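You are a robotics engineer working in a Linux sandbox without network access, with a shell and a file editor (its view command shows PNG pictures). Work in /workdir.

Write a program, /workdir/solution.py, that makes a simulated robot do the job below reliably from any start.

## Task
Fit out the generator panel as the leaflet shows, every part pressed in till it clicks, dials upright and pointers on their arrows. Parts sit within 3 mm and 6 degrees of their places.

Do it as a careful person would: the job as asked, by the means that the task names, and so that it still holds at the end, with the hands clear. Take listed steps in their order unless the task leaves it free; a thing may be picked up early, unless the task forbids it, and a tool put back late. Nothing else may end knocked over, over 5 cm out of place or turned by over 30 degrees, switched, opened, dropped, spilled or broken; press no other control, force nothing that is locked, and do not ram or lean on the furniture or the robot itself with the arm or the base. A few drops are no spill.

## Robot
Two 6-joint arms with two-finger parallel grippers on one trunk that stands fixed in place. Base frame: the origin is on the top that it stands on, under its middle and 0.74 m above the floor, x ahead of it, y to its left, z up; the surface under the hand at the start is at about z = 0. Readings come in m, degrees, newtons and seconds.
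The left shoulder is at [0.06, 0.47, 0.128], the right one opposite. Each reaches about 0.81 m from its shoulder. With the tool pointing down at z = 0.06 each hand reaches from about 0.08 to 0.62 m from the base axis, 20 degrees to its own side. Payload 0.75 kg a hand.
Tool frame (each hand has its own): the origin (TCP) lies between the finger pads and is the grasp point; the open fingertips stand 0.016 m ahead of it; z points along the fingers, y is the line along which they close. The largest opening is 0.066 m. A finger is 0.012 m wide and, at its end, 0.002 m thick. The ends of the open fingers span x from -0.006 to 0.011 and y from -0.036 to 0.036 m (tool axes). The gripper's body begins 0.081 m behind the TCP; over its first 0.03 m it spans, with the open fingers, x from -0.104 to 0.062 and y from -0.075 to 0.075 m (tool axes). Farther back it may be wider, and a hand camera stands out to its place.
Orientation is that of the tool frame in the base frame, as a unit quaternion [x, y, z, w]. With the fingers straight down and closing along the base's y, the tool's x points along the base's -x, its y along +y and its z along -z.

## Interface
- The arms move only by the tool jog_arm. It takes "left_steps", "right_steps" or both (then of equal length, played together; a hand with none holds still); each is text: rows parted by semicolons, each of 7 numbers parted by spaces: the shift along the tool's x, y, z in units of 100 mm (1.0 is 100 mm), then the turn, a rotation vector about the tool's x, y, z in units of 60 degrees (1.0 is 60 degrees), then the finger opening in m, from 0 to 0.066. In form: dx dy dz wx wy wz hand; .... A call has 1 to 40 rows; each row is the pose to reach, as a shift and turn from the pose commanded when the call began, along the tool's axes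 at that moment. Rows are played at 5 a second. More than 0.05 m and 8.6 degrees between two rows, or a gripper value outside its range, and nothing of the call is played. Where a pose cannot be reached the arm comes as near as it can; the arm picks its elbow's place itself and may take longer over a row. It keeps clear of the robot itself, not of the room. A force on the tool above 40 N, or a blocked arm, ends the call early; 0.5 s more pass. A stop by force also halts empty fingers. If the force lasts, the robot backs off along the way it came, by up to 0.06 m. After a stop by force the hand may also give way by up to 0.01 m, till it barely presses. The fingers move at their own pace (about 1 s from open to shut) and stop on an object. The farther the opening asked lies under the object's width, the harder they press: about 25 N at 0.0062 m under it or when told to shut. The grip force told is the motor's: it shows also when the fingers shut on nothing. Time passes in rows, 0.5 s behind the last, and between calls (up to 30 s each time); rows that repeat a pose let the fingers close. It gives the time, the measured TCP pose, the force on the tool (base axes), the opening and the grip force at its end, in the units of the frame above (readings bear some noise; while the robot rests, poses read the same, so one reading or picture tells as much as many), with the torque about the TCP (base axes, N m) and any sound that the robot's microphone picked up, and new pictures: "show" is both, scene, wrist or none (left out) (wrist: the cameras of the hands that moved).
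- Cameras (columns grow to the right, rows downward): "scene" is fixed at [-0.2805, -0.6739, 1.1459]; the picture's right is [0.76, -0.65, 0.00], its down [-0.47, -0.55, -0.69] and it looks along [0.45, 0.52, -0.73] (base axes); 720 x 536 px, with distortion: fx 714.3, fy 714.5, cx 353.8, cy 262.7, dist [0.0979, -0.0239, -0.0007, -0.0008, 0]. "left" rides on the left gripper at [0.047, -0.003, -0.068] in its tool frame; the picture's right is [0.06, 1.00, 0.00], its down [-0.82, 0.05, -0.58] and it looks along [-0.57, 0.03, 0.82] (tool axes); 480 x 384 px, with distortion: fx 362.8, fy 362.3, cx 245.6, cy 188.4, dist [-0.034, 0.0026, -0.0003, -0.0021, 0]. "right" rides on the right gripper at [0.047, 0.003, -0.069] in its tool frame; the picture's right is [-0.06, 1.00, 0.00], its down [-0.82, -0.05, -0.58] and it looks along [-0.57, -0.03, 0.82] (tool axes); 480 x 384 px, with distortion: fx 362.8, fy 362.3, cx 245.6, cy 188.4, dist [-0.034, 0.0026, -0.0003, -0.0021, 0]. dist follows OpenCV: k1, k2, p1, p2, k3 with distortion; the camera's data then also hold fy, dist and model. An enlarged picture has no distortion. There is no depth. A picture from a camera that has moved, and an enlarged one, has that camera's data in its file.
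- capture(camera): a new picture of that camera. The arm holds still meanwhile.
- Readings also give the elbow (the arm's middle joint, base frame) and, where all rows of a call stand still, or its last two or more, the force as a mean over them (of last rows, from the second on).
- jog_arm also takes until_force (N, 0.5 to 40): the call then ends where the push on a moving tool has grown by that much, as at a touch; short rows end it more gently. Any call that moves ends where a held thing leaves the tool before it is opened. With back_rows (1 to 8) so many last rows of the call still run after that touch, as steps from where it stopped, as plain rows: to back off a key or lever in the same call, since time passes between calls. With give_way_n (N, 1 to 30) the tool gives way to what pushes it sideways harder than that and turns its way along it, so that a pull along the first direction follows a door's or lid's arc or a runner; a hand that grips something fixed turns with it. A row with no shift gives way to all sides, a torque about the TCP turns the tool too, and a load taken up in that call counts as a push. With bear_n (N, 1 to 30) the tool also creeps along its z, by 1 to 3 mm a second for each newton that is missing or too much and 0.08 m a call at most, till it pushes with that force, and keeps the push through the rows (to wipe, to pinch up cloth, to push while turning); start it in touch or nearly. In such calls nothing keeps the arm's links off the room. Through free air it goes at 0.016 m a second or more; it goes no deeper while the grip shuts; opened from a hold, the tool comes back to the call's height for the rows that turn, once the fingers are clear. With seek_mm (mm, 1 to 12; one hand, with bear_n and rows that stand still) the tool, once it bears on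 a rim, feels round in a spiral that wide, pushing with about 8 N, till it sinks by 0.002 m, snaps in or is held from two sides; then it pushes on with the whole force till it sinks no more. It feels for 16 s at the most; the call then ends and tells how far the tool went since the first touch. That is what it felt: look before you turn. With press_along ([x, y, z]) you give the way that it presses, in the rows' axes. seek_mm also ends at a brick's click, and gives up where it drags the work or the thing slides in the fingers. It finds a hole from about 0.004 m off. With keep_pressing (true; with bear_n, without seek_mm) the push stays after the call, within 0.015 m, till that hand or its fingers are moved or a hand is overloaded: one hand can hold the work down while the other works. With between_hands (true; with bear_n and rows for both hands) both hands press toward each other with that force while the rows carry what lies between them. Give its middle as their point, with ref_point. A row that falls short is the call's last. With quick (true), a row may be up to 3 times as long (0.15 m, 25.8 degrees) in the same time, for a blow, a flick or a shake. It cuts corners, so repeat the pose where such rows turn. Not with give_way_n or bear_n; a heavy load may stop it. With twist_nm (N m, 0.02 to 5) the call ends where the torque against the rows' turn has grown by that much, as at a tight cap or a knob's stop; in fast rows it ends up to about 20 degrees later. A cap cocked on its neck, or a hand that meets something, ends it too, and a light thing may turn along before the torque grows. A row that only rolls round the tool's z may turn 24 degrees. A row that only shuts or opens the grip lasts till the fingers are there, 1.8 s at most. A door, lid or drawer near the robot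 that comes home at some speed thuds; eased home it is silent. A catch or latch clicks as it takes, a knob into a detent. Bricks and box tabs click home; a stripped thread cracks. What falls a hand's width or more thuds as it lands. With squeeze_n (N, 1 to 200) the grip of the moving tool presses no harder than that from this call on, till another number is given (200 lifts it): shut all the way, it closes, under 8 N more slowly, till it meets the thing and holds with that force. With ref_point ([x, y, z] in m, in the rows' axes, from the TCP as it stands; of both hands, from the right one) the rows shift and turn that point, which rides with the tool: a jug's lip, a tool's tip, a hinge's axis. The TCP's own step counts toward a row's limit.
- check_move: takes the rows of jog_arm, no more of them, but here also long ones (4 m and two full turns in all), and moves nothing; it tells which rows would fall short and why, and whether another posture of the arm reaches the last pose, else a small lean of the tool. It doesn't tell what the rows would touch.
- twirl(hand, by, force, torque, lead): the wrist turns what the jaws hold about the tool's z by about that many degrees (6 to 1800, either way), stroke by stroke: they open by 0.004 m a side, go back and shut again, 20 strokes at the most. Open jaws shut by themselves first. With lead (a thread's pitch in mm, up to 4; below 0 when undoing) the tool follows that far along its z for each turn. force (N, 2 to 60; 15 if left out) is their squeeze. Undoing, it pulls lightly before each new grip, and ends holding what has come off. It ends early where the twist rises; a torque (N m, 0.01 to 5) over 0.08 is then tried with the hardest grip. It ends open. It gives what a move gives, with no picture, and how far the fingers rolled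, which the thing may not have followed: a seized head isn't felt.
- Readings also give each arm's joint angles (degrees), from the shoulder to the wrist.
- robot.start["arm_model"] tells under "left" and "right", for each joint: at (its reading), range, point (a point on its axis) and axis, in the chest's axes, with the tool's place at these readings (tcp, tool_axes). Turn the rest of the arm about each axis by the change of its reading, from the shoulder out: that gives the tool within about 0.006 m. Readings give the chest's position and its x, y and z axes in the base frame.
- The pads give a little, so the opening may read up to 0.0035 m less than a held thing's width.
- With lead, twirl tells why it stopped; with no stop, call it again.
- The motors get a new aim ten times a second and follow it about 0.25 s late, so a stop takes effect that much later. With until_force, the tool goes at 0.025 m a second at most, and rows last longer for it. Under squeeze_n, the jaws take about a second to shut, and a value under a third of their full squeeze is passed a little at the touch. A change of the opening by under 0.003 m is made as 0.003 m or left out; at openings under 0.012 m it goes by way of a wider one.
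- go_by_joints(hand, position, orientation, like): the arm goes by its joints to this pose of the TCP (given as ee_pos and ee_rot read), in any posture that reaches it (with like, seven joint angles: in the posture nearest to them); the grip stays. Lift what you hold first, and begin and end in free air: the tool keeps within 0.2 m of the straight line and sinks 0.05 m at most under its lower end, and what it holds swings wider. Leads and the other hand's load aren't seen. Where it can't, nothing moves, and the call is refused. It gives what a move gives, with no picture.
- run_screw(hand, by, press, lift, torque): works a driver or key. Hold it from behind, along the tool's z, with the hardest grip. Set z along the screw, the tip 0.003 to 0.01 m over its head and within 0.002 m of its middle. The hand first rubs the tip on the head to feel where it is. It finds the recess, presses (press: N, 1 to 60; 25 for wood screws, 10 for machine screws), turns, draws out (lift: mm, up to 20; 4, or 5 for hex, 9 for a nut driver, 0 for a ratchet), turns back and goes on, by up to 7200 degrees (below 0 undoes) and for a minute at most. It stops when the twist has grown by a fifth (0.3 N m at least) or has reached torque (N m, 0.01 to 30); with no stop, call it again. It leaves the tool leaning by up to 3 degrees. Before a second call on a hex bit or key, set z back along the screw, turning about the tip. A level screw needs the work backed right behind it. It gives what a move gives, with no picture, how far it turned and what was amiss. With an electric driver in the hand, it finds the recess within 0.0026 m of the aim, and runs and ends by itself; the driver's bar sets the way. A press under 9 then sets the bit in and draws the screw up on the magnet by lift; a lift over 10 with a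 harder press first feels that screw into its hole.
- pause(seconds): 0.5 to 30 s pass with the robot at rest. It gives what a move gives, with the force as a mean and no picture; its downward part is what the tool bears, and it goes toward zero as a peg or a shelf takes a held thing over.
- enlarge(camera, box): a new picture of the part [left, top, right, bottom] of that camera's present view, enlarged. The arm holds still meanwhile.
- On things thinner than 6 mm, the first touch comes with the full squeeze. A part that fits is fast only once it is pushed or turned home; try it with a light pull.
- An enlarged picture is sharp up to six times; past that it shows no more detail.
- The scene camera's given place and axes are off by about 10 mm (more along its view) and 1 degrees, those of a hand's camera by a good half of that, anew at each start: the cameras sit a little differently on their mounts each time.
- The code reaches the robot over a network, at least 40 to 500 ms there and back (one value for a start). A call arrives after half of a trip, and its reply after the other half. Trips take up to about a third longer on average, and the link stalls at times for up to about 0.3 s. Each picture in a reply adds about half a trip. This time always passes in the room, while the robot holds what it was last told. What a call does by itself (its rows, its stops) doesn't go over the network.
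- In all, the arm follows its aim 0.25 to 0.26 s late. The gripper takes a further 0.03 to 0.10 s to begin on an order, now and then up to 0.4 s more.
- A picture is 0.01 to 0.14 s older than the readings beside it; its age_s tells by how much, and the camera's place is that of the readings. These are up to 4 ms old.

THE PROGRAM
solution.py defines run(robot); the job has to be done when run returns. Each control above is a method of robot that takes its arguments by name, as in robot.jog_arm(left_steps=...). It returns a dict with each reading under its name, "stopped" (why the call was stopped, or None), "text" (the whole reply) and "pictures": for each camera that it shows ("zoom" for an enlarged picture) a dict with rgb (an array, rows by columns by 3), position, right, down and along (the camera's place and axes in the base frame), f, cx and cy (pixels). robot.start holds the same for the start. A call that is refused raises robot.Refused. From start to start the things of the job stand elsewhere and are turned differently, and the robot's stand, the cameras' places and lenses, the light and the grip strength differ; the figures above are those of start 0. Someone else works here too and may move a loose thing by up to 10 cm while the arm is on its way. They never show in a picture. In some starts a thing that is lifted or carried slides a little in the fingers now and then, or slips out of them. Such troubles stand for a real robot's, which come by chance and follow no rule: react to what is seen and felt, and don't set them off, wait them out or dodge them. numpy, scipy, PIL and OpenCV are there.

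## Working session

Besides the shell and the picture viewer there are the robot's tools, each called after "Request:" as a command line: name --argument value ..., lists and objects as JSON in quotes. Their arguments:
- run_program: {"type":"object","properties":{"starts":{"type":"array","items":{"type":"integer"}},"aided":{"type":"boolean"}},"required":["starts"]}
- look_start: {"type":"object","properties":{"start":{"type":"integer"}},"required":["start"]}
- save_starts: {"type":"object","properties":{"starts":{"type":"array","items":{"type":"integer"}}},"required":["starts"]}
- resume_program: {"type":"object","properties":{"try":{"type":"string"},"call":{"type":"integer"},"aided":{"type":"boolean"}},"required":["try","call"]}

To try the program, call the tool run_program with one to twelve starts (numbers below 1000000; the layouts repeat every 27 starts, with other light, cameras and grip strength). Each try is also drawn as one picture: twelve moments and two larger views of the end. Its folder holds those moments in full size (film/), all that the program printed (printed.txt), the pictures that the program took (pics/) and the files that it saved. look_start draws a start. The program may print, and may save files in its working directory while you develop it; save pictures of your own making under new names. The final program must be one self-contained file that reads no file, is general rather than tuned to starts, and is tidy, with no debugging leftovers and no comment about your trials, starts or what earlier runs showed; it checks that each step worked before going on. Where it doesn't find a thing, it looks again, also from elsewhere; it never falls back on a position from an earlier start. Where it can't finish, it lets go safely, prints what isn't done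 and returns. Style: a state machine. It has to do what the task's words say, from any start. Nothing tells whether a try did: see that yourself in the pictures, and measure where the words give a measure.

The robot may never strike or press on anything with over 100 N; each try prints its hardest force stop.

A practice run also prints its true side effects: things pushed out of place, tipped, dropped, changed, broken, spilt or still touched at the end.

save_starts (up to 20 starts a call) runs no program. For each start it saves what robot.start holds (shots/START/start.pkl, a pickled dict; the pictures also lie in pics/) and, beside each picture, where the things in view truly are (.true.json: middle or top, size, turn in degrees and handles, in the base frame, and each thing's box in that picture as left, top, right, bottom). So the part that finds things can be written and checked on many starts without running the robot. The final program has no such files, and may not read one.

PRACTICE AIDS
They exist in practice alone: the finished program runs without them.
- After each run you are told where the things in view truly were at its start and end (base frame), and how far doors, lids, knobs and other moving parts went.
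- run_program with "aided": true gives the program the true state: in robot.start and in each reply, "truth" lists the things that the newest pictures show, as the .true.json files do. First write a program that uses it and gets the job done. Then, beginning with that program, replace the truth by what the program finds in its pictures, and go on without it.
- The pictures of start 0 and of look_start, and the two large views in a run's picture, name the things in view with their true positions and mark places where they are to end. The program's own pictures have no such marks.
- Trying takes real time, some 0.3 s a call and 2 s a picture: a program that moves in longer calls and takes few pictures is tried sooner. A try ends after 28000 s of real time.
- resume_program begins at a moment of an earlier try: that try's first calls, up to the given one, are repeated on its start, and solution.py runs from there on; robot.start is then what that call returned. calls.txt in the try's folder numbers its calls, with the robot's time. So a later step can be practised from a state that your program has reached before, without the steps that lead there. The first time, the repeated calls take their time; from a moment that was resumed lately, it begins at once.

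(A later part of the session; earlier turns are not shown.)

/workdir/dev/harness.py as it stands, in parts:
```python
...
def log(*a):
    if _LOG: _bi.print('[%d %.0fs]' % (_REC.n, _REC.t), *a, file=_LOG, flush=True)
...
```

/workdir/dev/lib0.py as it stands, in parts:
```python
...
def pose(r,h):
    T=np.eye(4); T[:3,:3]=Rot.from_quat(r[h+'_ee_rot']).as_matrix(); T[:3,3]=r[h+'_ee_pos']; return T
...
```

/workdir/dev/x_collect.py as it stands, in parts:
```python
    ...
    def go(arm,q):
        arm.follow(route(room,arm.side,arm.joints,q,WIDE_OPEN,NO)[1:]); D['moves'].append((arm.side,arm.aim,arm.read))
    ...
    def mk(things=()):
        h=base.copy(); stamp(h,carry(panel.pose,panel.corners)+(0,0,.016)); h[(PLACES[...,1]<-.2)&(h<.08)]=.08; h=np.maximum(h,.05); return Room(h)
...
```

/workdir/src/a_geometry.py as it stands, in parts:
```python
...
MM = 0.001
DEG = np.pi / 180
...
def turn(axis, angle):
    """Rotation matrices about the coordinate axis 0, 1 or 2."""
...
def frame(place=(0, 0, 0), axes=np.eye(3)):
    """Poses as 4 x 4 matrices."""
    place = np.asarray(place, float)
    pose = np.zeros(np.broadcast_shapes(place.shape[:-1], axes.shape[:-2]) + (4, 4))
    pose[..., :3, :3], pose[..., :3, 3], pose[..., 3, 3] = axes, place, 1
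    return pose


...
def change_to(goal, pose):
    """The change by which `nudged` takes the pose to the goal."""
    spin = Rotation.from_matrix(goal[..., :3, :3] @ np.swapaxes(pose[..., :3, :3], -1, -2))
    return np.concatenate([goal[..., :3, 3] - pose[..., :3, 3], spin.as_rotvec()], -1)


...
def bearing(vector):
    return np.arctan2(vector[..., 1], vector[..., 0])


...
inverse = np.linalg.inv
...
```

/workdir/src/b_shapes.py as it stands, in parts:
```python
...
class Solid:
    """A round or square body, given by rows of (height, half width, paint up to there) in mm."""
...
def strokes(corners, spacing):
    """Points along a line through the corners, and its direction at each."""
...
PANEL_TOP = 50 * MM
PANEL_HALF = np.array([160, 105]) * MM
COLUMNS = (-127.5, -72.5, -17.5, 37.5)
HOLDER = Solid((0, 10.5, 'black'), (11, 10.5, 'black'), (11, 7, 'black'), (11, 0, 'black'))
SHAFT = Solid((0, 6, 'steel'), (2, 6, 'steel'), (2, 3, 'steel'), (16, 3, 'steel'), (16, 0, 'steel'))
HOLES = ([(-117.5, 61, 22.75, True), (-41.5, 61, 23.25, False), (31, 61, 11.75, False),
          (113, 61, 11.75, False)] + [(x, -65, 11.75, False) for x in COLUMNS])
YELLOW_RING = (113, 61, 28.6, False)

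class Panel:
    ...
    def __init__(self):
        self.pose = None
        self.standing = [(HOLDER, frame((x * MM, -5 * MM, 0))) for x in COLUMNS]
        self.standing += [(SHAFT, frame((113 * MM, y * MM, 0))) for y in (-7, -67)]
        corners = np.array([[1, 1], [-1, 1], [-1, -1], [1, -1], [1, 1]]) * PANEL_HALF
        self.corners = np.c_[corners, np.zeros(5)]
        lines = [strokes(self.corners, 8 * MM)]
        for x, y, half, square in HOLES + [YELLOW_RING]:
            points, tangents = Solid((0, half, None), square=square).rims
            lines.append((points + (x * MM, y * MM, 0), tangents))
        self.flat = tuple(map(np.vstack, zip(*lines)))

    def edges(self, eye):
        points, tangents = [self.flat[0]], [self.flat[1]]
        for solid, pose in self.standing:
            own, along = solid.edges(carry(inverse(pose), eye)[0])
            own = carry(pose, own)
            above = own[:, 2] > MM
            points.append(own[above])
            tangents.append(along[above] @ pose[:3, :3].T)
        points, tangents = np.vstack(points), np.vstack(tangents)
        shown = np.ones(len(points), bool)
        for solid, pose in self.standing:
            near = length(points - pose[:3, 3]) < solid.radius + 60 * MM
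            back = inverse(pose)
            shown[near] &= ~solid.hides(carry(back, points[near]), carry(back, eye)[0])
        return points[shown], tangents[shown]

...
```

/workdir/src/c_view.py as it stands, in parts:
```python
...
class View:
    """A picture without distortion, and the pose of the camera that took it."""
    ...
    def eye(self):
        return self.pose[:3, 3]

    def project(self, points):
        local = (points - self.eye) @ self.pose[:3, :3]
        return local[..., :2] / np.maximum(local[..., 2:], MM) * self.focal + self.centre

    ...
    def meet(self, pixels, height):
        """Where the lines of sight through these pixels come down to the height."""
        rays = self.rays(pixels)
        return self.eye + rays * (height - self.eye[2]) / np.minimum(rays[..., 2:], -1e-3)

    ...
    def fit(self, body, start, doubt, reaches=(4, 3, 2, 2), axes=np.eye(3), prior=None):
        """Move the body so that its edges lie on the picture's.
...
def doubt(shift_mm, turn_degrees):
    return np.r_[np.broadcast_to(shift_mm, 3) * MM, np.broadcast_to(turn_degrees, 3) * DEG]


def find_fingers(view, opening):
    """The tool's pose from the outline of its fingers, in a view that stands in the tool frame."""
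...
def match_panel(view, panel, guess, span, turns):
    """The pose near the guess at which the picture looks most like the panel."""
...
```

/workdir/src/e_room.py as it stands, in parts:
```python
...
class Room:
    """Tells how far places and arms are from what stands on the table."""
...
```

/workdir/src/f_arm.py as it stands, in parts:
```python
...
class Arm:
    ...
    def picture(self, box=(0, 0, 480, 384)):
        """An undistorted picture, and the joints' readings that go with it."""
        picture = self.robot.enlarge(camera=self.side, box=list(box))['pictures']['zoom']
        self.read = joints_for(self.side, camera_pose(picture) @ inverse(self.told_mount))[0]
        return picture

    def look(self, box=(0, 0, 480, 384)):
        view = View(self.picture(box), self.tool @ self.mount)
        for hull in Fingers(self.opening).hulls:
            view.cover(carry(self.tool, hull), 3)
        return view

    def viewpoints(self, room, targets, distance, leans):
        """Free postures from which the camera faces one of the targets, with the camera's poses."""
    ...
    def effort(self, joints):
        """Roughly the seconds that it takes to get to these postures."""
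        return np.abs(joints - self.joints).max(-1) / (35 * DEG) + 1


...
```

```bash
cd /workdir; cat src/f_arm.py dev/x_collect.py dev/harness.py dev/build.py
```

```text
from e_room import *  # build: drop


# ---------------------------------------------------------------------- arms

WIDE_OPEN = 66 * MM
ERROR_DOUBT = np.array([[1.2, .6, .4, 2.5, 1.5, 1.5], [.3, .3, .3, .5, .5, .3]]) * DEG
MIDDLE = np.array([0, 10, 90, 0, 80, 0]) * DEG


class Arm:
    """One arm with its camera. Poses and joints are true ones unless named `read` or `aim`."""

    def __init__(self, robot, side):
        self.robot, self.side = robot, side
        self.errors = np.zeros_like(ERROR_DOUBT)
        self.note(robot.start)
        self.aim, self.grip = self.read.copy(), WIDE_OPEN
        self.told_mount = (inverse(links(side, self.read)[0])
                           @ camera_pose(robot.start['pictures'][side]))
        self.mount = self.told_mount

    def note(self, reply):
        tool = frame(reply[self.side + '_ee_pos'],
                     Rotation.from_quat(reply[self.side + '_ee_rot']).as_matrix())
        self.read, self.opening = joints_for(self.side, tool)[0], reply[self.side + '_opening']
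        self.reply = reply

    def true(self, read, errors=None):
        """The joints' true angles at these readings."""
        offset, slope = self.errors if errors is None else errors
        return read + offset + slope * (read - MIDDLE)

    def reading(self, joints):
        return (joints - self.errors[0] + self.errors[1] * MIDDLE) / (1 + self.errors[1])

    @property
    def joints(self):
        return self.true(self.read)

    @property
    def tool(self):
        return links(self.side, self.joints)[0]

    def rows(self, aims):
        poses = inverse(links(self.side, self.aim)[0]) @ links(self.side, aims)[0]
        turns = Rotation.from_matrix(poses[:, :3, :3]).as_rotvec()
        count = min(40, 1 + np.argmax(np.r_[length(turns) > 110 * DEG, True]), len(aims))
        table = np.c_[poses[:, :3, 3] / .1, turns / (60 * DEG), np.full(len(aims), self.grip)]
        return count, ';'.join(' '.join(f'{x:.6f}' for x in row) for row in table[:count])

    def play(self, aims, **options):
        """Send the arm through these aims, one to a row. Tells whether it ran to the end."""
        while len(aims):
            count, text = self.rows(aims)
            self.note(self.robot.jog_arm(**{self.side + '_steps': text}, **options))
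            if self.reply['stopped'] or 'out of reach' in self.reply['text']:
                self.aim = self.read.copy()
                return False
            self.aim, aims = aims[count - 1], aims[count:]
        return True

    def paced(self, aims, speed):
        """Rows along the aims at that speed, easing in and out."""
        path = densely([self.aim, *aims], .5 * DEG)
        tools = links(self.side, path)[0]
        steps = change_to(tools[1:], tools[:-1])
        effort = np.maximum.reduce([length(steps[:, :3]) * 5 / speed, length(steps[:, 3:]) / (7 * DEG),
                                    np.abs(np.diff(path, axis=0)).max(1) / (8 * DEG)])
        clock = np.r_[0, np.cumsum(effort + 1e-9)]
        count = int(clock[-1] + 1.2) + 1
        shares = np.minimum(1, .4 * np.minimum(np.arange(count) + 1, np.arange(count, 0, -1)))
        while shares.sum() < clock[-1]:
            shares = np.insert(shares, len(shares) // 2, 1)
        ticks = np.cumsum(shares) / shares.sum() * clock[-1]
        return np.stack([np.interp(ticks, clock, column) for column in path.T], 1)

    def follow(self, path, speed=.22):
        """Go through these true joint angles."""
        if not self.play(self.paced([self.reading(joints) for joints in path], speed)):
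            raise Trouble(f'the {self.side} arm was stopped: {self.reply["stopped"] or "out of reach"}')

    def set_grip(self, opening, **options):
        self.grip = opening
        self.play(np.tile(self.aim, (1, 1)), **options)

    def picture(self, box=(0, 0, 480, 384)):
        """An undistorted picture, and the joints' readings that go with it."""
        picture = self.robot.enlarge(camera=self.side, box=list(box))['pictures']['zoom']
        self.read = joints_for(self.side, camera_pose(picture) @ inverse(self.told_mount))[0]
        return picture

    def look(self, box=(0, 0, 480, 384)):
        view = View(self.picture(box), self.tool @ self.mount)
        for hull in Fingers(self.opening).hulls:
            view.cover(carry(self.tool, hull), 3)
        return view

    def viewpoints(self, room, targets, distance, leans):
        """Free postures from which the camera faces one of the targets, with the camera's poses."""
        axes = tool_axes(np.arange(0, 360, 30)[:, None] * DEG, np.array(leans) * DEG).reshape(-1, 3, 3)
        ahead = self.mount[:3, 3] + distance * unit(self.mount[:3, 2] - .1 * self.mount[:3, 1])
        tools = frame(np.asarray(targets)[:, None] - axes @ ahead, axes).reshape(-1, 4, 4)
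        joints, margins = joints_for(self.side, tools)
        joints, tools = joints[margins > 2 * DEG], tools[margins > 2 * DEG]
        free = room.clearance(self.side, joints, WIDE_OPEN) > 18 * MM
        return joints[free], tools[free] @ self.mount

    def effort(self, joints):
        """Roughly the seconds that it takes to get to these postures."""
        return np.abs(joints - self.joints).max(-1) / (35 * DEG) + 1


def calibrate(arms, sightings, panel_pose):
    """Find the joints' errors and the panel's pose that explain all sightings of the panel."""
    def unpack(x):
        pose = nudged(panel_pose, np.r_[x[:2], 0, 0, 0, x[2]])
        return pose, dict(zip(arms, x[3:].reshape(len(arms), *ERROR_DOUBT.shape) * ERROR_DOUBT))

    def misfit(x):
        pose, errors = unpack(x)
        terms = [x[:3] / (.03, .03, .1), x[3:]]
        for side, read, seen, weight in sightings:
            arm = arms[side]
            camera = links(side, arm.true(read, errors[side]))[0] @ arm.mount
            term = weight @ change_to(camera @ seen, pose)
            terms.append(term / (1 + term @ term / 25) ** .25)
        return np.concatenate(terms)

    first = np.r_[0, 0, 0, np.ravel([arm.errors / ERROR_DOUBT for arm in arms.values()])]
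    pose, errors = unpack(least_squares(misfit, first, x_scale='jac').x)
    for side, arm in arms.items():
        arm.errors = errors[side]
    return pose
from f_arm import *  # build: drop
import pickle, time
def run(robot):
    np.set_printoptions(suppress=True,precision=2,linewidth=170)
    arms={s:Arm(robot,s) for s in ('right','left')}; panel=Panel(); D=dict(cal=[],sur=[],close=[],moves=[],scene=[])
    base=np.maximum(mounts(),board_heights(.48,0,1,-1)); room=Room(base); NO=np.zeros((0,4))
    def go(arm,q):
        arm.follow(route(room,arm.side,arm.joints,q,WIDE_OPEN,NO)[1:]); D['moves'].append((arm.side,arm.aim,arm.read))
    def park(arm): go(arm,joints_for(arm.side,frame(SHOULDER[arm.side]+(.2,0,.11),tool_axes(0.)))[0])
    for a in arms.values(): park(a)
    z=robot.enlarge(camera='scene',box=[0,0,720,536])['pictures']['zoom']; v=View(z,camera_pose(z)); D['scene'].append(z)
    g=match_panel(v,panel,frame((.3,.1,PANEL_TOP)),.25,np.arange(0,360,5)*DEG)
    T,I,sh=v.fit(panel,g,doubt((20,20,15),(1,1,5)),(6,4,3,2,2)); log('scene',sh,T[:3,3])
    panel.pose=frame((*v.meet(v.project(T[:3,3]),PANEL_TOP)[:2],PANEL_TOP),turn(2,bearing(T[:3,0])))
    def mk(things=()):
        h=base.copy(); stamp(h,carry(panel.pose,panel.corners)+(0,0,.016)); h[(PLACES[...,1]<-.2)&(h<.08)]=.08; h=np.maximum(h,.05); return Room(h)
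    room=mk(); sightings=[]
    for side in ('left','right'):
        arm=arms[side]; used=[]
        for k in range(8):
            targets=carry(panel.pose,np.array([(x,y,0) for x in (-.07,0,.07) for y in (-.03,.03)]))
            J,C=map(np.concatenate,zip(*[arm.viewpoints(room,targets,d,(-15,0,15,30)) for d in ((.27,.32) if k==0 else (.18,.23,.29))]))
            steep=-C[:,2,2]
            if k==0: gain=steep*10-arm.effort(J)*.2
            else: gain=np.min([length((J-u)*(2,1.5,1,1.5,1,.5)) for u in used],0)*3+steep*3-arm.effort(J)*.4
            q=J[gain.argmax()]; used.append(q); go(arm,q)
            if k==0:
                z=arm.picture(); T,I,sh=find_fingers(View(z,arm.told_mount),arm.opening); arm.mount=inverse(T)@arm.told_mount; log(side,'fingers',change_to(T,np.eye(4))/doubt(1,1),sh)
            z=arm.picture(); v=View(z,arm.tool@arm.mount)
            for hull in Fingers(arm.opening).hulls: v.cover(carry(arm.tool,hull),3)
            g=match_panel(v,panel,panel.pose,.07,np.arange(-6,7,2)*DEG)
            T,I,sh=v.fit(panel,g,doubt(15,3),(14,10,7,5,4,3,2,2))
            log(side,k,len(J),np.degrees(q).round(),'share %.2f'%sh,change_to(T,panel.pose)/doubt(1,1))
            D['cal'].append((side,arm.read,z,arm.mount,inverse(v.pose)@T,I,sh))
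            if sh>.6:
                W=np.linalg.cholesky(inverse(inverse(I)+np.diag(doubt(.25,.08)**2))).T
                sightings.append((side,arm.read,inverse(v.pose)@T,W)); panel.pose=calibrate(arms,sightings,panel.pose)
        log(side,arm.errors/DEG); park(arm)
    truth=robot.start.get('truth'); D['truth']=truth; D['panel']=panel.pose; D['errors']={s:a.errors for s,a in arms.items()}; D['mount']={s:a.mount for s,a in arms.items()}
    log('panel',panel.pose[:3,3]*1000,bearing(panel.pose[:3,0])/DEG); room=mk()
    spots=PLACES[56:340:8,160:545:8].reshape(-1,3).astype(float)
    h=mounts(); stamp(h,carry(panel.pose,panel.corners)); spots=spots[h[cells(spots)]==0]; spots=spots[~((spots[:,0]>.5)&(abs(spots[:,1]-.17)<.2))]
    todo=np.ones(len(spots),bool)
    for side in ('right','left'):
        arm=arms[side]; targets=PLACES[70:340:28,170:540:28].reshape(-1,3).astype(float)
        J,C=arm.viewpoints(room,targets,.29,(-15,0,18,35)); v=arm.look()
        clear=cv2.erode(v.clear,np.ones((41,41)),borderValue=0)
        L=np.einsum('cji,csj->csi',C[:,:3,:3],spots-C[:,None,:3,3]); px=L[...,:2]/np.maximum(L[...,2:],MM)*v.focal+v.centre
        down=-unit(spots-C[:,None,:3,3])[...,2]
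        cov=(sample(clear,px,cv2.BORDER_CONSTANT)>.99)&(down>np.cos(40*DEG))
        mine=(spots[:,1]<.03) if side=='right' else np.ones(len(spots),bool)
        for k in range(14):
            gain=(cov[:,todo&mine]).sum(1); i=(gain/(arm.effort(J)+4)).argmax()
            if gain[i]<3: break
            go(arm,J[i]); z=arm.picture(); D['sur'].append((side,arm.tool,z)); todo&=~cov[i]; log('survey',side,gain[i],todo.sum(),np.degrees(J[i]).round())
        for t in truth or []:
            if 'panel' in t['name'] and 'bulb' not in t['name']: continue
            c=np.array(t['centre'])
            if (c[1]<0)!=(side=='right'): continue
            J,C=arm.viewpoints(room,[c],.17,(-20,0,20))
            if len(J)==0: log('no view',t['name']); continue
            go(arm,J[(arm.effort(J)*.1+C[:,2,2]).argmin()]); z=arm.picture(); D['close'].append((side,arm.tool,z,t))
            v=View(z,arm.tool@arm.mount); p=v.project(c); p=np.clip(p,(96,77),(384,307)); z=arm.picture([p[0]-96,p[1]-77,p[0]+96,p[1]+77]); D['close'].append((side,arm.tool,z,t))
        park(arm)
    log('end',arm.reply['time_s'])
    pickle.dump(D,open('data.pkl','wb'))


# ---- development harness (never part of the final file)
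import pickle as _pk, time as _tm, traceback as _tb, builtins as _bi
_run = run
_T0 = _tm.time(); _LOG = None; _REC = None
def log(*a):
    if _LOG: _bi.print('[%d %.0fs]' % (_REC.n, _REC.t), *a, file=_LOG, flush=True)
class _Recorder:
    def __init__(s, robot):
        s.robot, s.start, s.Refused, s.n, s.t = robot, robot.start, robot.Refused, 0, 0
        s.f = open('rec.pkl', 'wb'); _pk.dump(robot.start, s.f)
    def __getattr__(s, name):
        def call(**k):
            r = getattr(s.robot, name)(**k); s.n += 1; s.t = r.get('time_s', s.t)
            lean = {a: b for a, b in r.items() if a != 'pictures'}
            lean['pictures'] = {c: {a: b for a, b in p.items() if a != 'rgb'} for c, p in r.get('pictures', {}).items()}
            _pk.dump((name, k, lean), s.f); s.f.flush()
            odd = [l for l in r['text'].split('\n') if l and not l.startswith(('time_s', 'left_', 'right_', 'chest', 'left joints', 'right joints'))]
            if name != 'enlarge' and (odd or r.get('stopped')): log('   <', name, r.get('stopped'), ' | '.join(odd)[:420])
            return r
        return call
def run(robot):
    global _LOG, _REC
    np.set_printoptions(suppress=True, precision=2, linewidth=200)
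    _LOG = open('log.txt', 'w'); _REC = _Recorder(robot)
    try:
        _run(_REC)
    except Exception as e:
        log(_tb.format_exc()); _bi.print('CRASH', repr(e)[:200])
    log('real %.0f s, cpu %.0f s' % (_tm.time() - _T0, _tm.process_time()))
import sys,glob
fs=sorted(glob.glob('/workdir/src/*.py'))
extra=sys.argv[1:]
if extra and extra[0].startswith('-'): fs=[f for f in fs if f.split('/')[-1][0] in extra[0]]; extra=extra[1:]
s=''.join(''.join(l for l in open(f) if '# build: drop' not in l) for f in fs+extra)
open('/workdir/solution.py','w').write(s); compile(s,'solution.py','exec'); print(len(s.splitlines()),'lines')
```

```bash
cd /workdir; python3 - <<'E'
import re
s=open('src/b_shapes.py').read()
s=s.replace("PANEL_HALF = np.array([160, 105]) * MM","PANEL_HALF = np.array([159.7, 104.8]) * MM")
s=s.replace("HOLDER = Solid((0, 10.5, 'black'), (11, 10.5, 'black'), (11, 7, 'black'), (11, 0, 'black'))","HOLDER = Solid((0, 10.35, 'black'), (10, 10.35, 'black'), (10, 7.2, 'black'), (10, 0, 'black'))")
s=s.replace("SHAFT = Solid((0, 6, 'steel'), (2, 6, 'steel'), (2, 3, 'steel'), (16, 3, 'steel'), (16, 0, 'steel'))","SHAFT = Solid((0, 3, 'steel'), (15, 3, 'steel'), (15, 0, 'steel'))")
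s=s.replace("""HOLES = ([(-117.5, 61, 22.75, True), (-41.5, 61, 23.25, False), (31, 61, 11.75, False),
          (113, 61, 11.75, False)] + [(x, -65, 11.75, False) for x in COLUMNS])
YELLOW_RING = (113, 61, 28.6, False)""","""HOLES = ([(-117.5, 61, 22.75, True), (-41.5, 61, 23.3, False), (30.5, 61, 11.75, False),
          (112.5, 61, 11.75, False)] + [(x, -65, 11.75, False) for x in COLUMNS])
YELLOW_RING = (112.5, 61, 28.8, False)
SHAFTS = ((112.5, -7), (112.5, -67))
ARROW = np.array([(0, 16.25, 0), (2.9, 22, 0), (-2.9, 22, 0), (0, 16.25, 0)]) * MM""")
s=s.replace("self.standing += [(SHAFT, frame((113 * MM, y * MM, 0))) for y in (-7, -67)]","self.standing += [(SHAFT, frame((x * MM, y * MM, 0))) for x, y in SHAFTS]")
s=s.replace("lines = [strokes(self.corners, 8 * MM)]","lines = [strokes(self.corners, 16 * MM)]\n        lines += [strokes(ARROW + (x * MM, y * MM, 0), 2 * MM) for x, y in SHAFTS]")
s=s.replace("""            above = own[:, 2] > MM
            points.append(own[above])
            tangents.append(along[above] @ pose[:3, :3].T)
""","""            above = (own[:, 2] > MM) | (solid is HOLDER)
            points.append(own[above])
            tangents.append(along[above] @ pose[:3, :3].T)
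""")
open('src/b_shapes.py','w').write(s)
E
cat dev/ba2.py | head -70; cat dev/t_cal.py; cat dev/io_.py dev/draw.py dev/mont.py
```

```text
import sys; sys.path[:0]=['src','dev']
from f_arm import *
import b_shapes as B
from io_ import *; from draw import *; from mont import mont
np.set_printoptions(suppress=True,precision=2,linewidth=170)
class R: pass
V=[]
out=pickle.load(open('dev/pnp.pkl','rb')); G,FT=pickle.load(open('dev/fingfit.pkl','rb'))
P0=Panel()
for st in (3,10,14):
    d=pickle.load(open(f'runs/006_start{st}/data.pkl','rb'))
    for o in out[st][::2]:
        if len(o['res'][1])<80: continue
        z=d[o['k']][2]; v=View(z,inverse(o['res'][0])); v.pose[:3,3]*=.9956
        for hull in Fingers(.066).hulls: v.cover(carry(v.pose@FT[f"{st} {o['h']}"],hull),3)
        T,I,sh=v.fit(P0,np.eye(4),doubt(5,2),(4,3,2)); v.pose=inverse(T)@v.pose; del v.grain
        if sh>.6: V.append(v)
print(len(V))
# each feature: name, params, function -> points,tangents
def disc(x,y,r,z=0,sq=False,n=32):
    o=circle(n); a=o@turn(2,-np.pi/2)
    if sq: o=o/abs(o).max(1,keepdims=True); a=np.trunc(a/abs(a).max(1,keepdims=True))
    return (o*r+(x,y,z))*MM,a
def line(k,c,z=0):
    t=np.linspace(-.9,.9,30)*(105 if k==0 else 160); p=np.c_[t*0+c,t,t*0+z] if k==0 else np.c_[t,t*0+c,t*0+z]; return p*MM,np.tile([k,1-k,0.],(30,1))
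def tri(x,y,w,h):
    c=np.array([[x,y,0],[x-w,y+h,0],[x+w,y+h,0],[x,y,0]]); t=np.array([.3,.5,.7])[:,None]
    return np.vstack([a+t*(b-a) for a,b in zip(c,c[1:])])*MM,np.repeat(unit(np.diff(c,axis=0)),3,0)
F={'sq':([-117.5,61,22.75],lambda p:disc(*p,sq=True)),'gauge':([-41.5,61,23.25],lambda p:disc(*p)),'alarm':([31,61,11.75],lambda p:disc(*p)),'stop':([113,61,11.75],lambda p:disc(*p)),'ring':([113,61,28.6],lambda p:disc(*p,n=48))}
for i,x in enumerate(COLUMNS):
    F['b%d'%i]=([x,-65,11.75],lambda p:disc(*p)); F['hout%d'%i]=([x,-5,10.5,9.5],lambda p:disc(*p)); F['hfoot%d'%i]=([x,-5,10.5],lambda p:disc(*p)); F['hin%d'%i]=([x,-5,7,9.5],lambda p:disc(*p))
for y in (-7,-67): F['shaft%d'%y]=([113,y,3,16],lambda p:disc(*p,n=12)); F['tri%d'%y]=([113,y+17,2.5,4.5],lambda p:tri(*p))
for k,c in ((0,160),(0,-160),(1,106),(1,-103)): F['edge%d %d'%(k,c)]=([c,-.3],lambda p,k=k:line(k,*p))
par={k:np.array(v[0],float) for k,v in F.items()}; idx={}; n=0
for k in F: idx[k]=slice(n,n+len(par[k])); n+=len(par[k])
for reach in (5,4,3,3,2,2,2,2):
    H=np.eye(n)*.5; g=np.zeros(n); keep=[]; st={k:[] for k in F}
    for v in V:
        Js=[];Jc=[];rs=[];ws=[]
        for k,(_,f) in F.items():
            P,A=f(par[k]); px=v.project(P); nn=unit(v.project(P+1e-4*A)-px)[:,::-1]*(1,-1); ok=v.sees(px)
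            if k.startswith('hfoot'): ok&=((P-np.r_[par[k][:2],0]*MM)*unit(v.eye-P)).sum(1)>2.5*MM
            if k.startswith('hout'): ok&=((P-np.r_[par[k][:2],par[k][3]]*MM)*unit(v.eye-P)).sum(1)<0
            if k.startswith('edge'): ok&=((v.eye-P)[:,int(k[4])]*np.sign(par[k][0])<-.02)
            if ok.sum()<3: continue
            P,px,nn=P[ok],px[ok],nn[ok]; off,found=v.edge_offsets(px,nn,reach)
            e=length(sample(v.rgb,px+(off[:,None]+1.5)*nn)-sample(v.rgb,px+(off[:,None]-1.5)*nn))/1.7
            pull=np.stack([((v.project(P+s)-px)*nn).sum(1) for s in np.eye(3)*1e-5],1)/1e-5
            J=np.zeros((len(P),n))
            for j in range(len(par[k])):
                q=par[k].copy(); q[j]+=.01; J[:,idx[k].start+j]=(pull*(f(q)[0][ok]-P)).sum(1)/.01
            Js.append(J); Jc.append(np.c_[pull,np.cross(P,pull)]); rs.append(off); ws.append(found*e**2/(e**2+200)/(1+(off/(reach/4))**2)**2*4); st[k]+=list(abs(off[found]))
        J,C,r,w=np.vstack(Js),np.vstack(Jc),np.concatenate(rs),np.concatenate(ws)
        Ci=inverse((C.T*w)@C+np.diag(1/doubt(5,2)**2)); X=(C.T*w)@J; b=C.T@(w*r)
        H+=(J.T*w)@J-X.T@Ci@X; g+=J.T@(w*r)-X.T@Ci@b; keep.append((Ci,X,b))
    for k,want in (('b0',(-127.5,-65)),('b3',(37.5,-65))):
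        for j in (0,1): i=idx[k].start+j; H[i,i]+=1e6; g[i]+=1e6*(want[j]-par[k][j])
    d=np.linalg.solve(H,g)
    for k in F: par[k]+=d[idx[k]]
    for v,(Ci,X,b) in zip(V,keep): v.pose=inverse(nudged(np.eye(4),Ci@(b-X@d)))@v.pose
for k in F: print(k,par[k],len(st[k]),'%.2f'%np.median(st[k]))
pickle.dump([v.pose for v in V],open('dev/ba2.pkl','wb'))
gx,gy=np.meshgrid(np.arange(-170,170,.2),np.arange(115,-115,-.2)); Q=np.stack([gx,gy,0*gx],-1)*MM; acc=0;W=0
for v in V:
    px=v.project(Q); w=v.sees(px)*(unit(v.eye-Q)[...,2])**12/length(v.eye-Q)**3; acc=acc+w[...,None]*sample(v.rgb,px); W=W+w
cv2.imwrite('v/panel.png',(acc/(W[...,None]+1e-9))[:,:,::-1])
import sys; sys.path[:0]=['src','dev']
from f_arm import *
from io_ import *; from draw import *; from mont import mont
np.set_printoptions(suppress=True,precision=2,linewidth=170)
class R: pass
r=R(); r.start=pickle.load(open('shots/15/start.pkl','rb')); arm=Arm(r,'left'); panel=Panel(); panel.pose=frame((.32,.11,.05),turn(2,-90*DEG))
ims=[]
for k,n in enumerate((9,13,16,18,21,23,27,30)):
    z=pic(f'runs/011_start15/pics/{n:03d}_zoom.png')
    if k==0: T,I,sh=find_fingers(View(z,arm.told_mount),.066); arm.mount=inverse(T)@arm.told_mount
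    arm.read=joints_for('left',camera_pose(z)@inverse(arm.told_mount))[0]; v=View(z,arm.tool@arm.mount)
    for hull in Fingers(.066).hulls: v.cover(carry(arm.tool,hull),3)
    g=match_panel(v,panel,panel.pose,.07,np.arange(-6,7,2)*DEG)
    T,I,sh=v.fit(panel,g,doubt(15,3),(14,10,7,5,4,3,2,2)); print(sh,change_to(T,panel.pose)/doubt(1,1),np.sqrt(np.diag(inverse(I)))/doubt(1,1))
    if k<4: ims.append(dots(img(v,2),v,panel,T,2))
cv2.imwrite('v/m.jpg',mont(ims,2,960,768),[1,90])
import json,cv2,numpy as np,pickle,glob
def pic(path):
    j=json.load(open(path[:-4]+'.json')); j=j.get('camera',j) if isinstance(j.get('camera'),dict) else j
    z={k:(np.array(v) if isinstance(v,list) else v) for k,v in j.items()}; z['rgb']=cv2.imread(path)[:,:,::-1].copy(); return z
def rec(run):
    f=open(run+'/rec.pkl','rb'); L=[]
    try:
        while 1: L.append(pickle.load(f))
    except EOFError: pass
    return L
import cv2,numpy as np
def img(view,k=1.5,gamma=.8):
    im=np.clip((view.rgb[:,:,::-1]/255.)**gamma*255,0,255).astype('u1'); return cv2.resize(im,None,fx=k,fy=k,interpolation=cv2.INTER_CUBIC)
def dots(im,view,body,pose,k=1.5,col=(0,0,255)):
    for p in view.trace(body,pose)[1]: cv2.circle(im,tuple((((p+.5)*k-.5)*16).astype(int)),12,col,-1,cv2.LINE_AA,4)
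    return im
import sys,cv2,numpy as np,os
def mont(ims,cols,w=480,h=384,labels=None):
    out=[]
    for k,im in enumerate(ims):
        s=min(w/im.shape[1],h/im.shape[0]); r=cv2.resize(im,None,fx=s,fy=s,interpolation=cv2.INTER_AREA if s<1 else cv2.INTER_CUBIC)
        c=np.zeros((h,w,3),np.uint8); c[:min(h,r.shape[0]),:min(w,r.shape[1])]=r[:h,:w]
        if labels: cv2.putText(c,str(labels[k]),(3,15),0,.5,(0,255,255),1)
        out.append(c)
    while len(out)%cols: out.append(np.zeros((h,w,3),np.uint8))
    return np.vstack([np.hstack(out[i:i+cols]) for i in range(0,len(out),cols)])
if __name__=='__main__':
    cols=int(sys.argv[1]); w=int(sys.argv[2]); fs=sys.argv[3:]
    cv2.imwrite('/workdir/v/m.jpg',mont([cv2.imread(f) for f in fs],cols,w,int(w*.8),[os.path.basename(f) for f in fs]),[cv2.IMWRITE_JPEG_QUALITY,90])
```

View /workdir/start0/pics/000_scene.png

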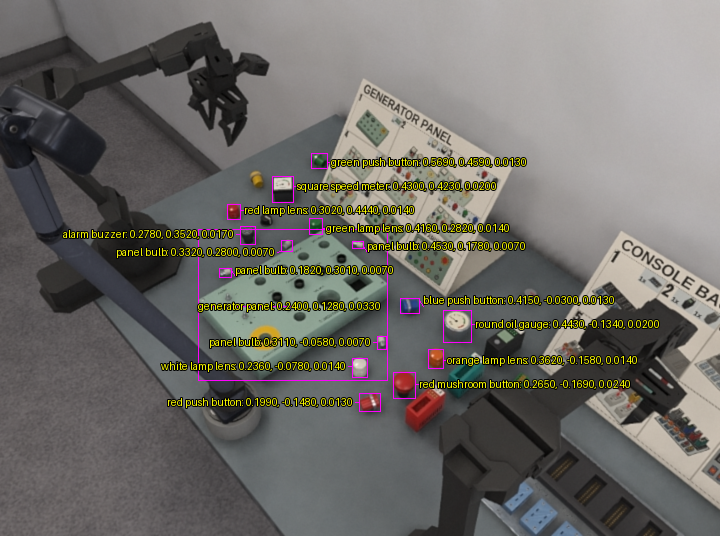

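View /workdir/v/panel.png

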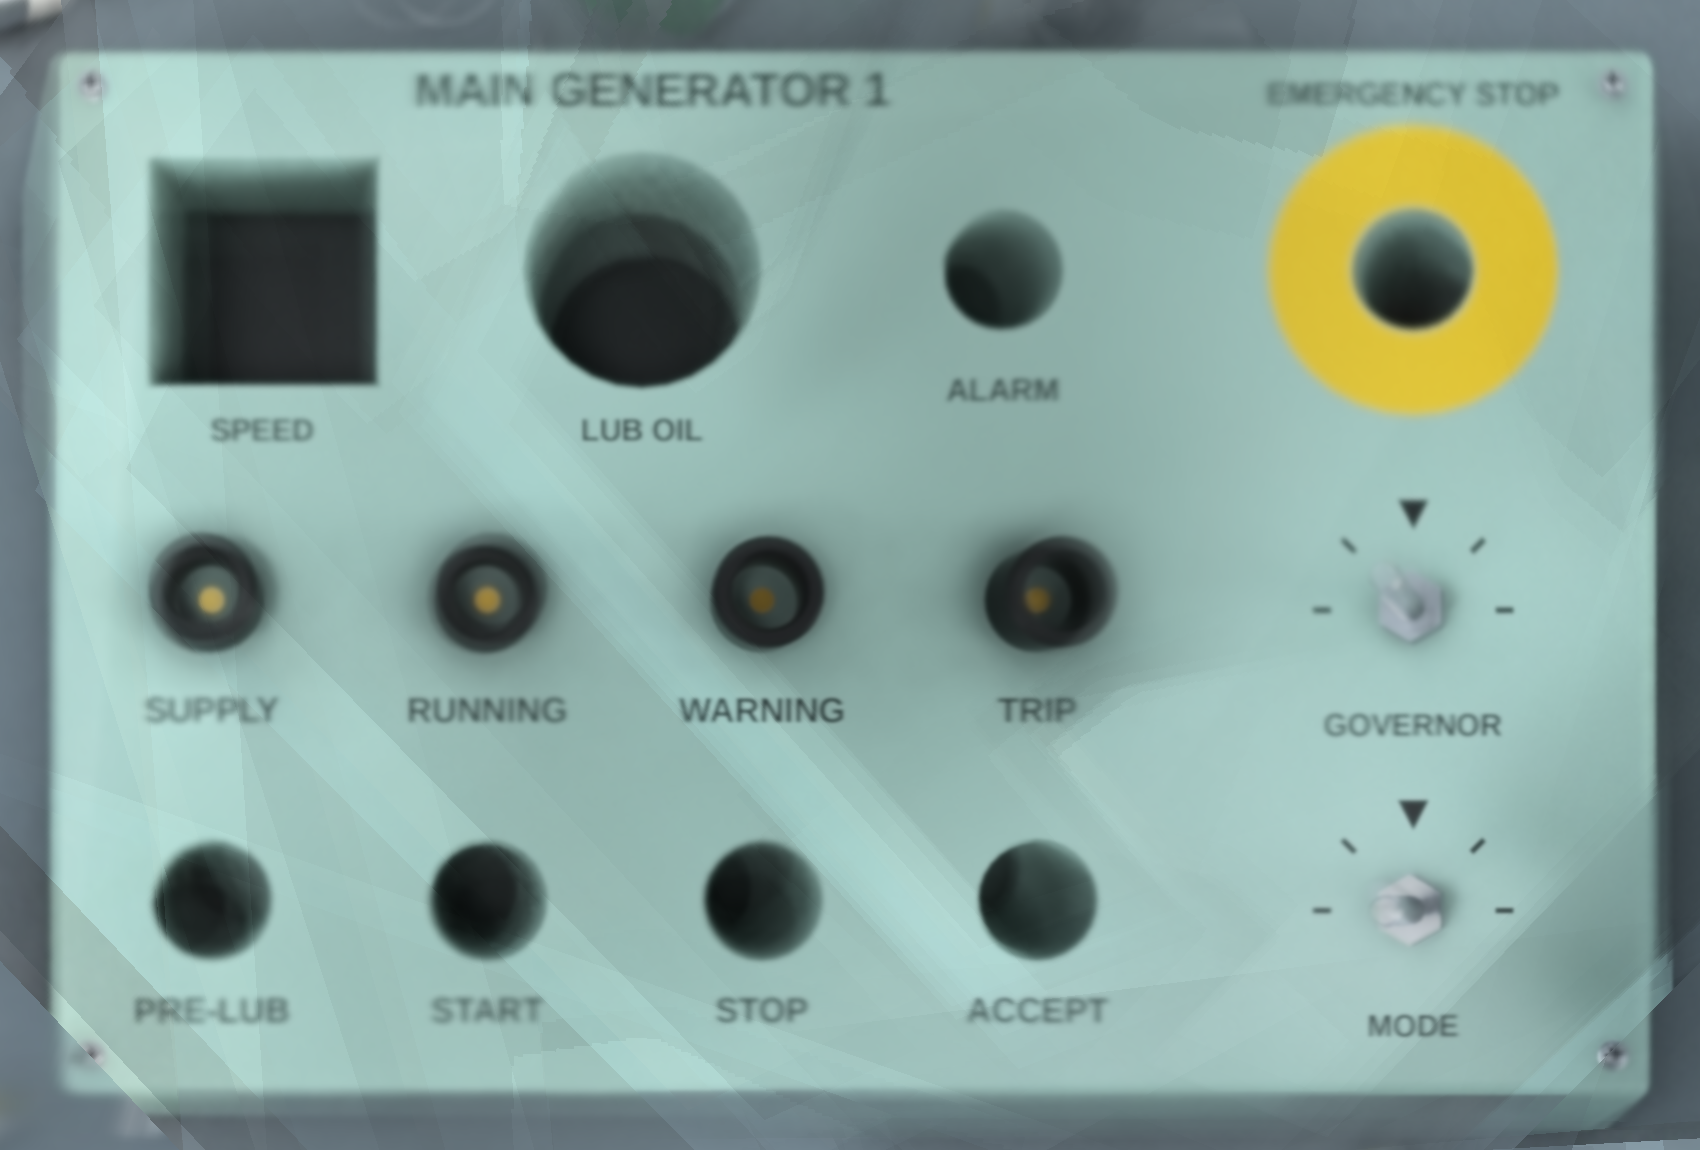

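```bash
cd /workdir; python3 - <<'E'
s=open('dev/x_collect.py').read()
a=s.index("    z=robot.enlarge(camera='scene'"); b=s.index("    def mk(")
s=s[:a]+"""    arm=arms['left']; room=Room(np.maximum(base,.09))
    J,C=arm.viewpoints(room,[(.3,.14,PANEL_TOP)],.40,(15,25,35)); go(arm,J[(arm.effort(J)*.05+C[:,2,2]).argmin()])
    z=arm.picture(); T,I,sh=find_fingers(View(z,arm.told_mount),arm.opening); arm.mount=inverse(T)@arm.told_mount; log('fingers',change_to(T,np.eye(4))/doubt(1,1),sh)
    v=arm.look(); g=match_panel(v,panel,frame((.3,.14,PANEL_TOP)),.2,np.arange(0,360,5)*DEG)
    T,I,sh=v.fit(panel,g,doubt((20,20,15),(3,3,5)),(10,7,5,4,3,2,2)); log('overview',sh,T[:3,3])
    panel.pose=frame((*v.meet(v.project(T[:3,3]),PANEL_TOP)[:2],PANEL_TOP),turn(2,bearing(T[:3,0])))
"""+s[b:]
s=s.replace("            if k==0:\n                z=arm.picture(); T,I,sh=find_fingers","            if k==0 and side=='right':\n                z=arm.picture(); T,I,sh=find_fingers")
open('dev/x_collect.py','w').write(s)
E
python3 dev/build.py dev/x_collect.py dev/harness.py
```

```text
791 lines
```

Request:
run_program --starts '[0,15]' --aided true

```text
start 0: the program ran to its end; ended at 252 s after 145 calls; force stops 0; side effects: none; picture: runs/014_start0/film.png
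truly, at the start (base frame, m): generator panel middle [0.24, 0.128, 0.033], turned 179.0 degrees; square speed meter middle [0.43, 0.423, 0.02], turned -36.0 degrees; round oil gauge middle [0.443, -0.134, 0.02], turned -105.0 degrees; alarm buzzer middle [0.278, 0.352, 0.017], turned 99.0 degrees; red mushroom button middle [0.265, -0.169, 0.024], turned 39.0 degrees; panel bulb middle [0.182, 0.301, 0.007], turned 164.0 degrees; panel bulb middle [0.311, -0.058, 0.007], turned -119.0 degrees; panel bulb middle [0.453, 0.178, 0.007], turned 123.0 degrees; panel bulb middle [0.332, 0.28, 0.007], turned -160.0 degrees; white lamp lens middle [0.236, -0.078, 0.014], turned 117.0 degrees; green lamp lens middle [0.416, 0.282, 0.014], turned 5.0 degrees; orange lamp lens middle [0.362, -0.158, 0.014], turned 8.0 degrees; red lamp lens middle [0.302, 0.444, 0.014], turned -50.0 degrees; blue push button middle [0.415, -0.03, 0.013], turned -25.0 degrees; green push button middle [0.569, 0.459, 0.013], turned -81.0 degrees; red push button middle [0.199, -0.148, 0.013], turned 158.0 degrees
truly, at the end (base frame, m): generator panel middle [0.24, 0.128, 0.033], turned 179.0 degrees; square speed meter middle [0.43, 0.423, 0.02], turned -36.0 degrees; round oil gauge middle [0.443, -0.134, 0.02], turned -105.0 degrees; alarm buzzer middle [0.278, 0.352, 0.017], turned 99.0 degrees; red mushroom button middle [0.265, -0.169, 0.024], turned 39.0 degrees; panel bulb middle [0.182, 0.301, 0.007], turned 164.0 degrees; panel bulb middle [0.311, -0.058, 0.007], turned -119.0 degrees; panel bulb middle [0.453, 0.178, 0.007], turned 123.0 degrees; panel bulb middle [0.332, 0.28, 0.007], turned -160.0 degrees; white lamp lens middle [0.236, -0.078, 0.014], turned 117.0 degrees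; green lamp lens middle [0.416, 0.282, 0.014], turned 5.0 degrees; orange lamp lens middle [0.362, -0.158, 0.014], turned 8.0 degrees; red lamp lens middle [0.302, 0.444, 0.014], turned -50.0 degrees; blue push button middle [0.415, -0.03, 0.013], turned -25.0 degrees; green push button middle [0.569, 0.459, 0.013], turned -81.0 degrees; red push button middle [0.199, -0.148, 0.013], turned 158.0 degrees

start 15: the program ran to its end; ended at 168 s after 103 calls; force stops 0; side effects: none; picture: runs/014_start15/film.png
truly, at the start (base frame, m): generator panel middle [0.32, 0.11, 0.033], turned -90.0 degrees; square speed meter middle [0.108, 0.287, 0.02], turned 61.0 degrees; round oil gauge middle [0.52, -0.174, 0.02], turned 136.0 degrees; alarm buzzer middle [0.221, 0.309, 0.017], turned -146.0 degrees; red mushroom button middle [0.257, -0.14, 0.024], turned -28.0 degrees; panel bulb middle [0.335, 0.423, 0.007], turned -149.0 degrees; panel bulb middle [0.314, -0.08, 0.007], turned 100.0 degrees; panel bulb middle [0.463, 0.13, 0.007], turned -38.0 degrees; panel bulb middle [0.342, -0.205, 0.007], turned -100.0 degrees; white lamp lens middle [0.117, 0.159, 0.014], turned 74.0 degrees; green lamp lens middle [0.329, 0.322, 0.014], turned 143.0 degrees; orange lamp lens middle [0.15, 0.045, 0.014], turned -121.0 degrees; red lamp lens middle [0.597, 0.447, 0.014], turned 53.0 degrees; blue push button middle [0.39, -0.093, 0.013], turned 145.0 degrees; green push button middle [0.246, 0.398, 0.013], turned 91.0 degrees; red push button middle [0.084, -0.084, 0.013], turned -47.0 degrees
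truly, at the end (base frame, m): generator panel middle [0.32, 0.11, 0.033], turned -90.0 degrees; square speed meter middle [0.108, 0.287, 0.02], turned 61.0 degrees; round oil gauge middle [0.52, -0.174, 0.02], turned 136.0 degrees; alarm buzzer middle [0.221, 0.309, 0.017], turned -146.0 degrees; red mushroom button middle [0.257, -0.14, 0.024], turned -28.0 degrees; panel bulb middle [0.335, 0.423, 0.007], turned -149.0 degrees; panel bulb middle [0.314, -0.08, 0.007], turned 100.0 degrees; panel bulb middle [0.463, 0.13, 0.007], turned -38.0 degrees; panel bulb middle [0.342, -0.205, 0.007], turned -100.0 degrees; white lamp lens middle [0.117, 0.159, 0.014], turned 74.0 degrees; green lamp lens middle [0.329, 0.322, 0.014], turned 143.0 degrees; orange lamp lens middle [0.15, 0.045, 0.014], turned -121.0 degrees; red lamp lens middle [0.597, 0.447, 0.014], turned 53.0 degrees; blue push button middle [0.39, -0.093, 0.013], turned 145.0 degrees; green push button middle [0.246, 0.398, 0.013], turned 91.0 degrees; red push button middle [0.084, -0.084, 0.013], turned -47.0 degrees
CRASH Trouble('the left arm was stopped: out of reach')
```

```bash
cd /workdir; cut -c1-200 runs/014_start0/log.txt; tail -32 runs/014_start15/log.txt | cut -c1-420 | grep -v '^  '
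```

```text
[4 8s] fingers [-6.    0.89 -0.03  0.31  0.01  0.32] 1.0
[5 8s] overview 0.8936484490398818 [0.24 0.11 0.05]
[7 12s] left 0 317 [ -43.   15.   65.  -29.   93. -106.] share 0.86 [-1.7   2.52  3.7  -1.55 -0.34  0.07]
[11 23s] left 1 560 [-73. -13. 125.  27.  48. 122.] share 0.83 [-2.65  1.33  1.71 -1.15  0.11 -1.16]
[13 27s] left 2 567 [-45.  39.  46.  -4. 110. 164.] share 0.80 [ 0.41  0.42  0.35 -0.05  0.37  0.32]
[15 32s] left 3 571 [-29. -10. 107. -15.  84.  93.] share 0.84 [-0.02  0.25 -0.29  0.03 -0.15  0.05]
[17 35s] left 4 571 [-65.  18.  77.  25. 102.  56.] share 0.91 [-0.01  1.38 -0.34  0.32 -0.11 -0.05]
[20 44s] left 5 571 [ -60.  -21.  133.  -21.   44. -138.] share 0.78 [ 0.93 -0.29 -1.58 -0.85 -0.15  0.19]
[22 48s] left 6 571 [ -72.    3.   84.   -5.   79. -162.] share 0.84 [ 0.55 -0.7  -0.72  0.49  0.17  0.14]
[24 51s] left 7 571 [ -70.   43.   38.    5.  113. -159.] share 0.84 [ 0.41 -0.32 -1.05  0.37  0.36  0.16]
[24 51s] left [[ 0.02  0.59 -0.44  0.93  1.82  0.52]
 [-0.44 -0.44 -0.09 -0.12 -0.08 -0.  ]]
[27 62s] right fingers [-3.98 -4.02 -0.23  0.44 -0.11 -0.24] 1.0
[28 62s] right 0 31 [ 71.  34.  44.  23.  82. 132.] share 0.94 [ 8.88  7.27  4.3   0.03 -4.18  0.82]
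[31 70s] right 1 54 [ 72.  41.  26.   0. 113. -48.] share 0.84 [-3.85 -3.26 -2.37 -0.37  0.83  0.03]
[33 74s] right 2 52 [ 65.  13.  79.   7.  74. -26.] share 0.81 [-2.13 -3.27 -2.96 -0.58  0.04 -0.01]
[35 77s] right 3 54 [ 50.  41.  34.  14. 100. -67.] share 0.79 [-0.74 -0.33 -0.71 -0.08  0.03 -0.17]
[37 80s] right 4 54 [ 64.  37.  55.  13.  80. -58.] share 0.74 [-0.13 -0.61  0.54 -0.12 -0.07  0.01]
[39 84s] right 5 54 [71. 39. 46. -3. 81. 11.] share 0.76 [ 0.06 -0.25 -0.46  0.04  0.31  0.17]
[41 89s] right 6 54 [ 68.  50.  21.  30. 102. 106.] share 0.90 [-0.4   0.56  0.97 -0.29  0.05 -0.09]
[43 93s] right 7 54 [ 65.  55.  22.  13.  76. 154.] share 0.90 [ 0.38  0.79  1.03 -0.29  0.41  0.01]
[43 93s] right [[-1.2  -0.02  0.36  3.44  0.91  1.25]
 [-0.05 -0.04 -0.13 -0.03 -0.01  0.05]]
[44 99s] panel [237.36 130.8   50.  ] 178.83312529749367
[47 103s] survey right 170 1139 [ 53.   8.  91.  28. 102.  53.]
[49 106s] survey right 155 984 [ 38.  35.  45.  12. 114.  41.]
[51 109s] survey right 73 904 [66. 13. 85. 32. 97. 66.]
[54 115s] survey right 61 843 [ 27.  12.  86.  23.  54. 138.]
[56 118s] survey right 38 805 [ 46. -22. 124.  29.  55. 123.]
[58 121s] survey right 31 774 [ 32.  18.  78.  32.  67. 114.]
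[60 124s] survey right 25 749 [  7.   4.  97.  32.  60. 116.]
[62 127s] survey right 15 719 [ 35.  19.  76.  18.  54. 148.]
[64 130s] survey right 13 706 [ 18.   7.  93.  28.  56. 127.]
[66 133s] survey right 9 697 [ 53. -33. 127.  17.  80. 111.]
[68 136s] survey right 8 689 [ 55. -11. 114.  25.  50. 133.]
[70 139s] survey right 4 664 [ 41.  29.  60.  13.  58. 158.]
[95 169s] survey left 157 507 [-15. -15. 113.  -5. 100. -15.]
[97 172s] survey left 115 392 [ 10.  11.  83.   3. 104.  10.]
[99 176s] survey left 100 292 [-51. -15. 118. -27. 100. -50.]
[101 179s] survey left 84 208 [-24.  15.  77. -18.  90. -84.]
[103 183s] survey left 85 123 [ 32. -16. 119.   2. 112.   3.]
[106 190s] survey left 33 90 [-27.  11.  88.  35.  81.  87.]
[108 193s] survey left 26 64 [ -8.   3.  98.  35.  68. 102.]
[110 196s] survey left 13 51 [-24. -35. 133.  32.  97.  65.]
[112 200s] survey left 15 36 [-67.   6.  95. -21. 107. -38.]
[114 206s] survey left 11 25 [  3.   2.  99.  33.  62. 112.]
[116 209s] survey left 7 18 [-18.   6.  95.  36.  75.  94.]
[118 212s] survey left 6 12 [-44.  32.  55.  27. 116.  53.]
[120 216s] survey left 4 8 [  5. -37. 134.  32.  98.  65.]
[123 223s] survey left 3 5 [-71.  11.  82.  12.  73. 137.]
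[144 247s] no view green push button
[145 252s] end 251.7
[145 252s] real 239 s, cpu 8 s
[68 118s] survey right 7 754 [ 50.  27.  63. -35.  84. -98.]
[71 124s] survey right 9 745 [63.  3. 99. 31. 95. 61.]
[74 130s] survey right 7 731 [ 34.  21.  74.  18.  55. 147.]
[74 130s] no view round oil gauge
[77 132s] no view panel bulb
[77 132s] no view panel bulb
[80 134s] no view red push button
[84 140s] survey left 169 562 [ -1. -16. 112.  -0. 102.  -1.]
[86 143s] survey left 151 411 [-58.  -3. 104. -29.  98. -57.]
[89 148s] survey left 128 283 [ 21.   9.  89. -35.  78. -93.]
[91 150s] survey left 67 216 [ 27. -30. 129. -31.  98. -63.]
[93 153s] survey left 52 164 [ -17.    9.   89.  -35.   73. -100.]
[95 156s] survey left 42 122 [  37.  -36.  127.  -17.   82. -112.]
[97 158s] survey left 34 88 [  27.    0.  100.  -33.   63. -112.]
[99 160s] survey left 18 70 [  11.    5.   94.  -35.   72. -100.]
[101 163s] survey left 22 48 [ -48.  -18.  119.  -28.   55. -126.]
[103 168s]    < jog_arm None left hand out of reach, approached as far as the arm can: row 2 (row 2: the arm would meet the robot's body; short by 0.01 m and 3.0 degrees)
[103 168s] Traceback (most recent call last):
<run_path>.Trouble: the left arm was stopped: out of reach

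[103 168s] real 168 s, cpu 7 s
```

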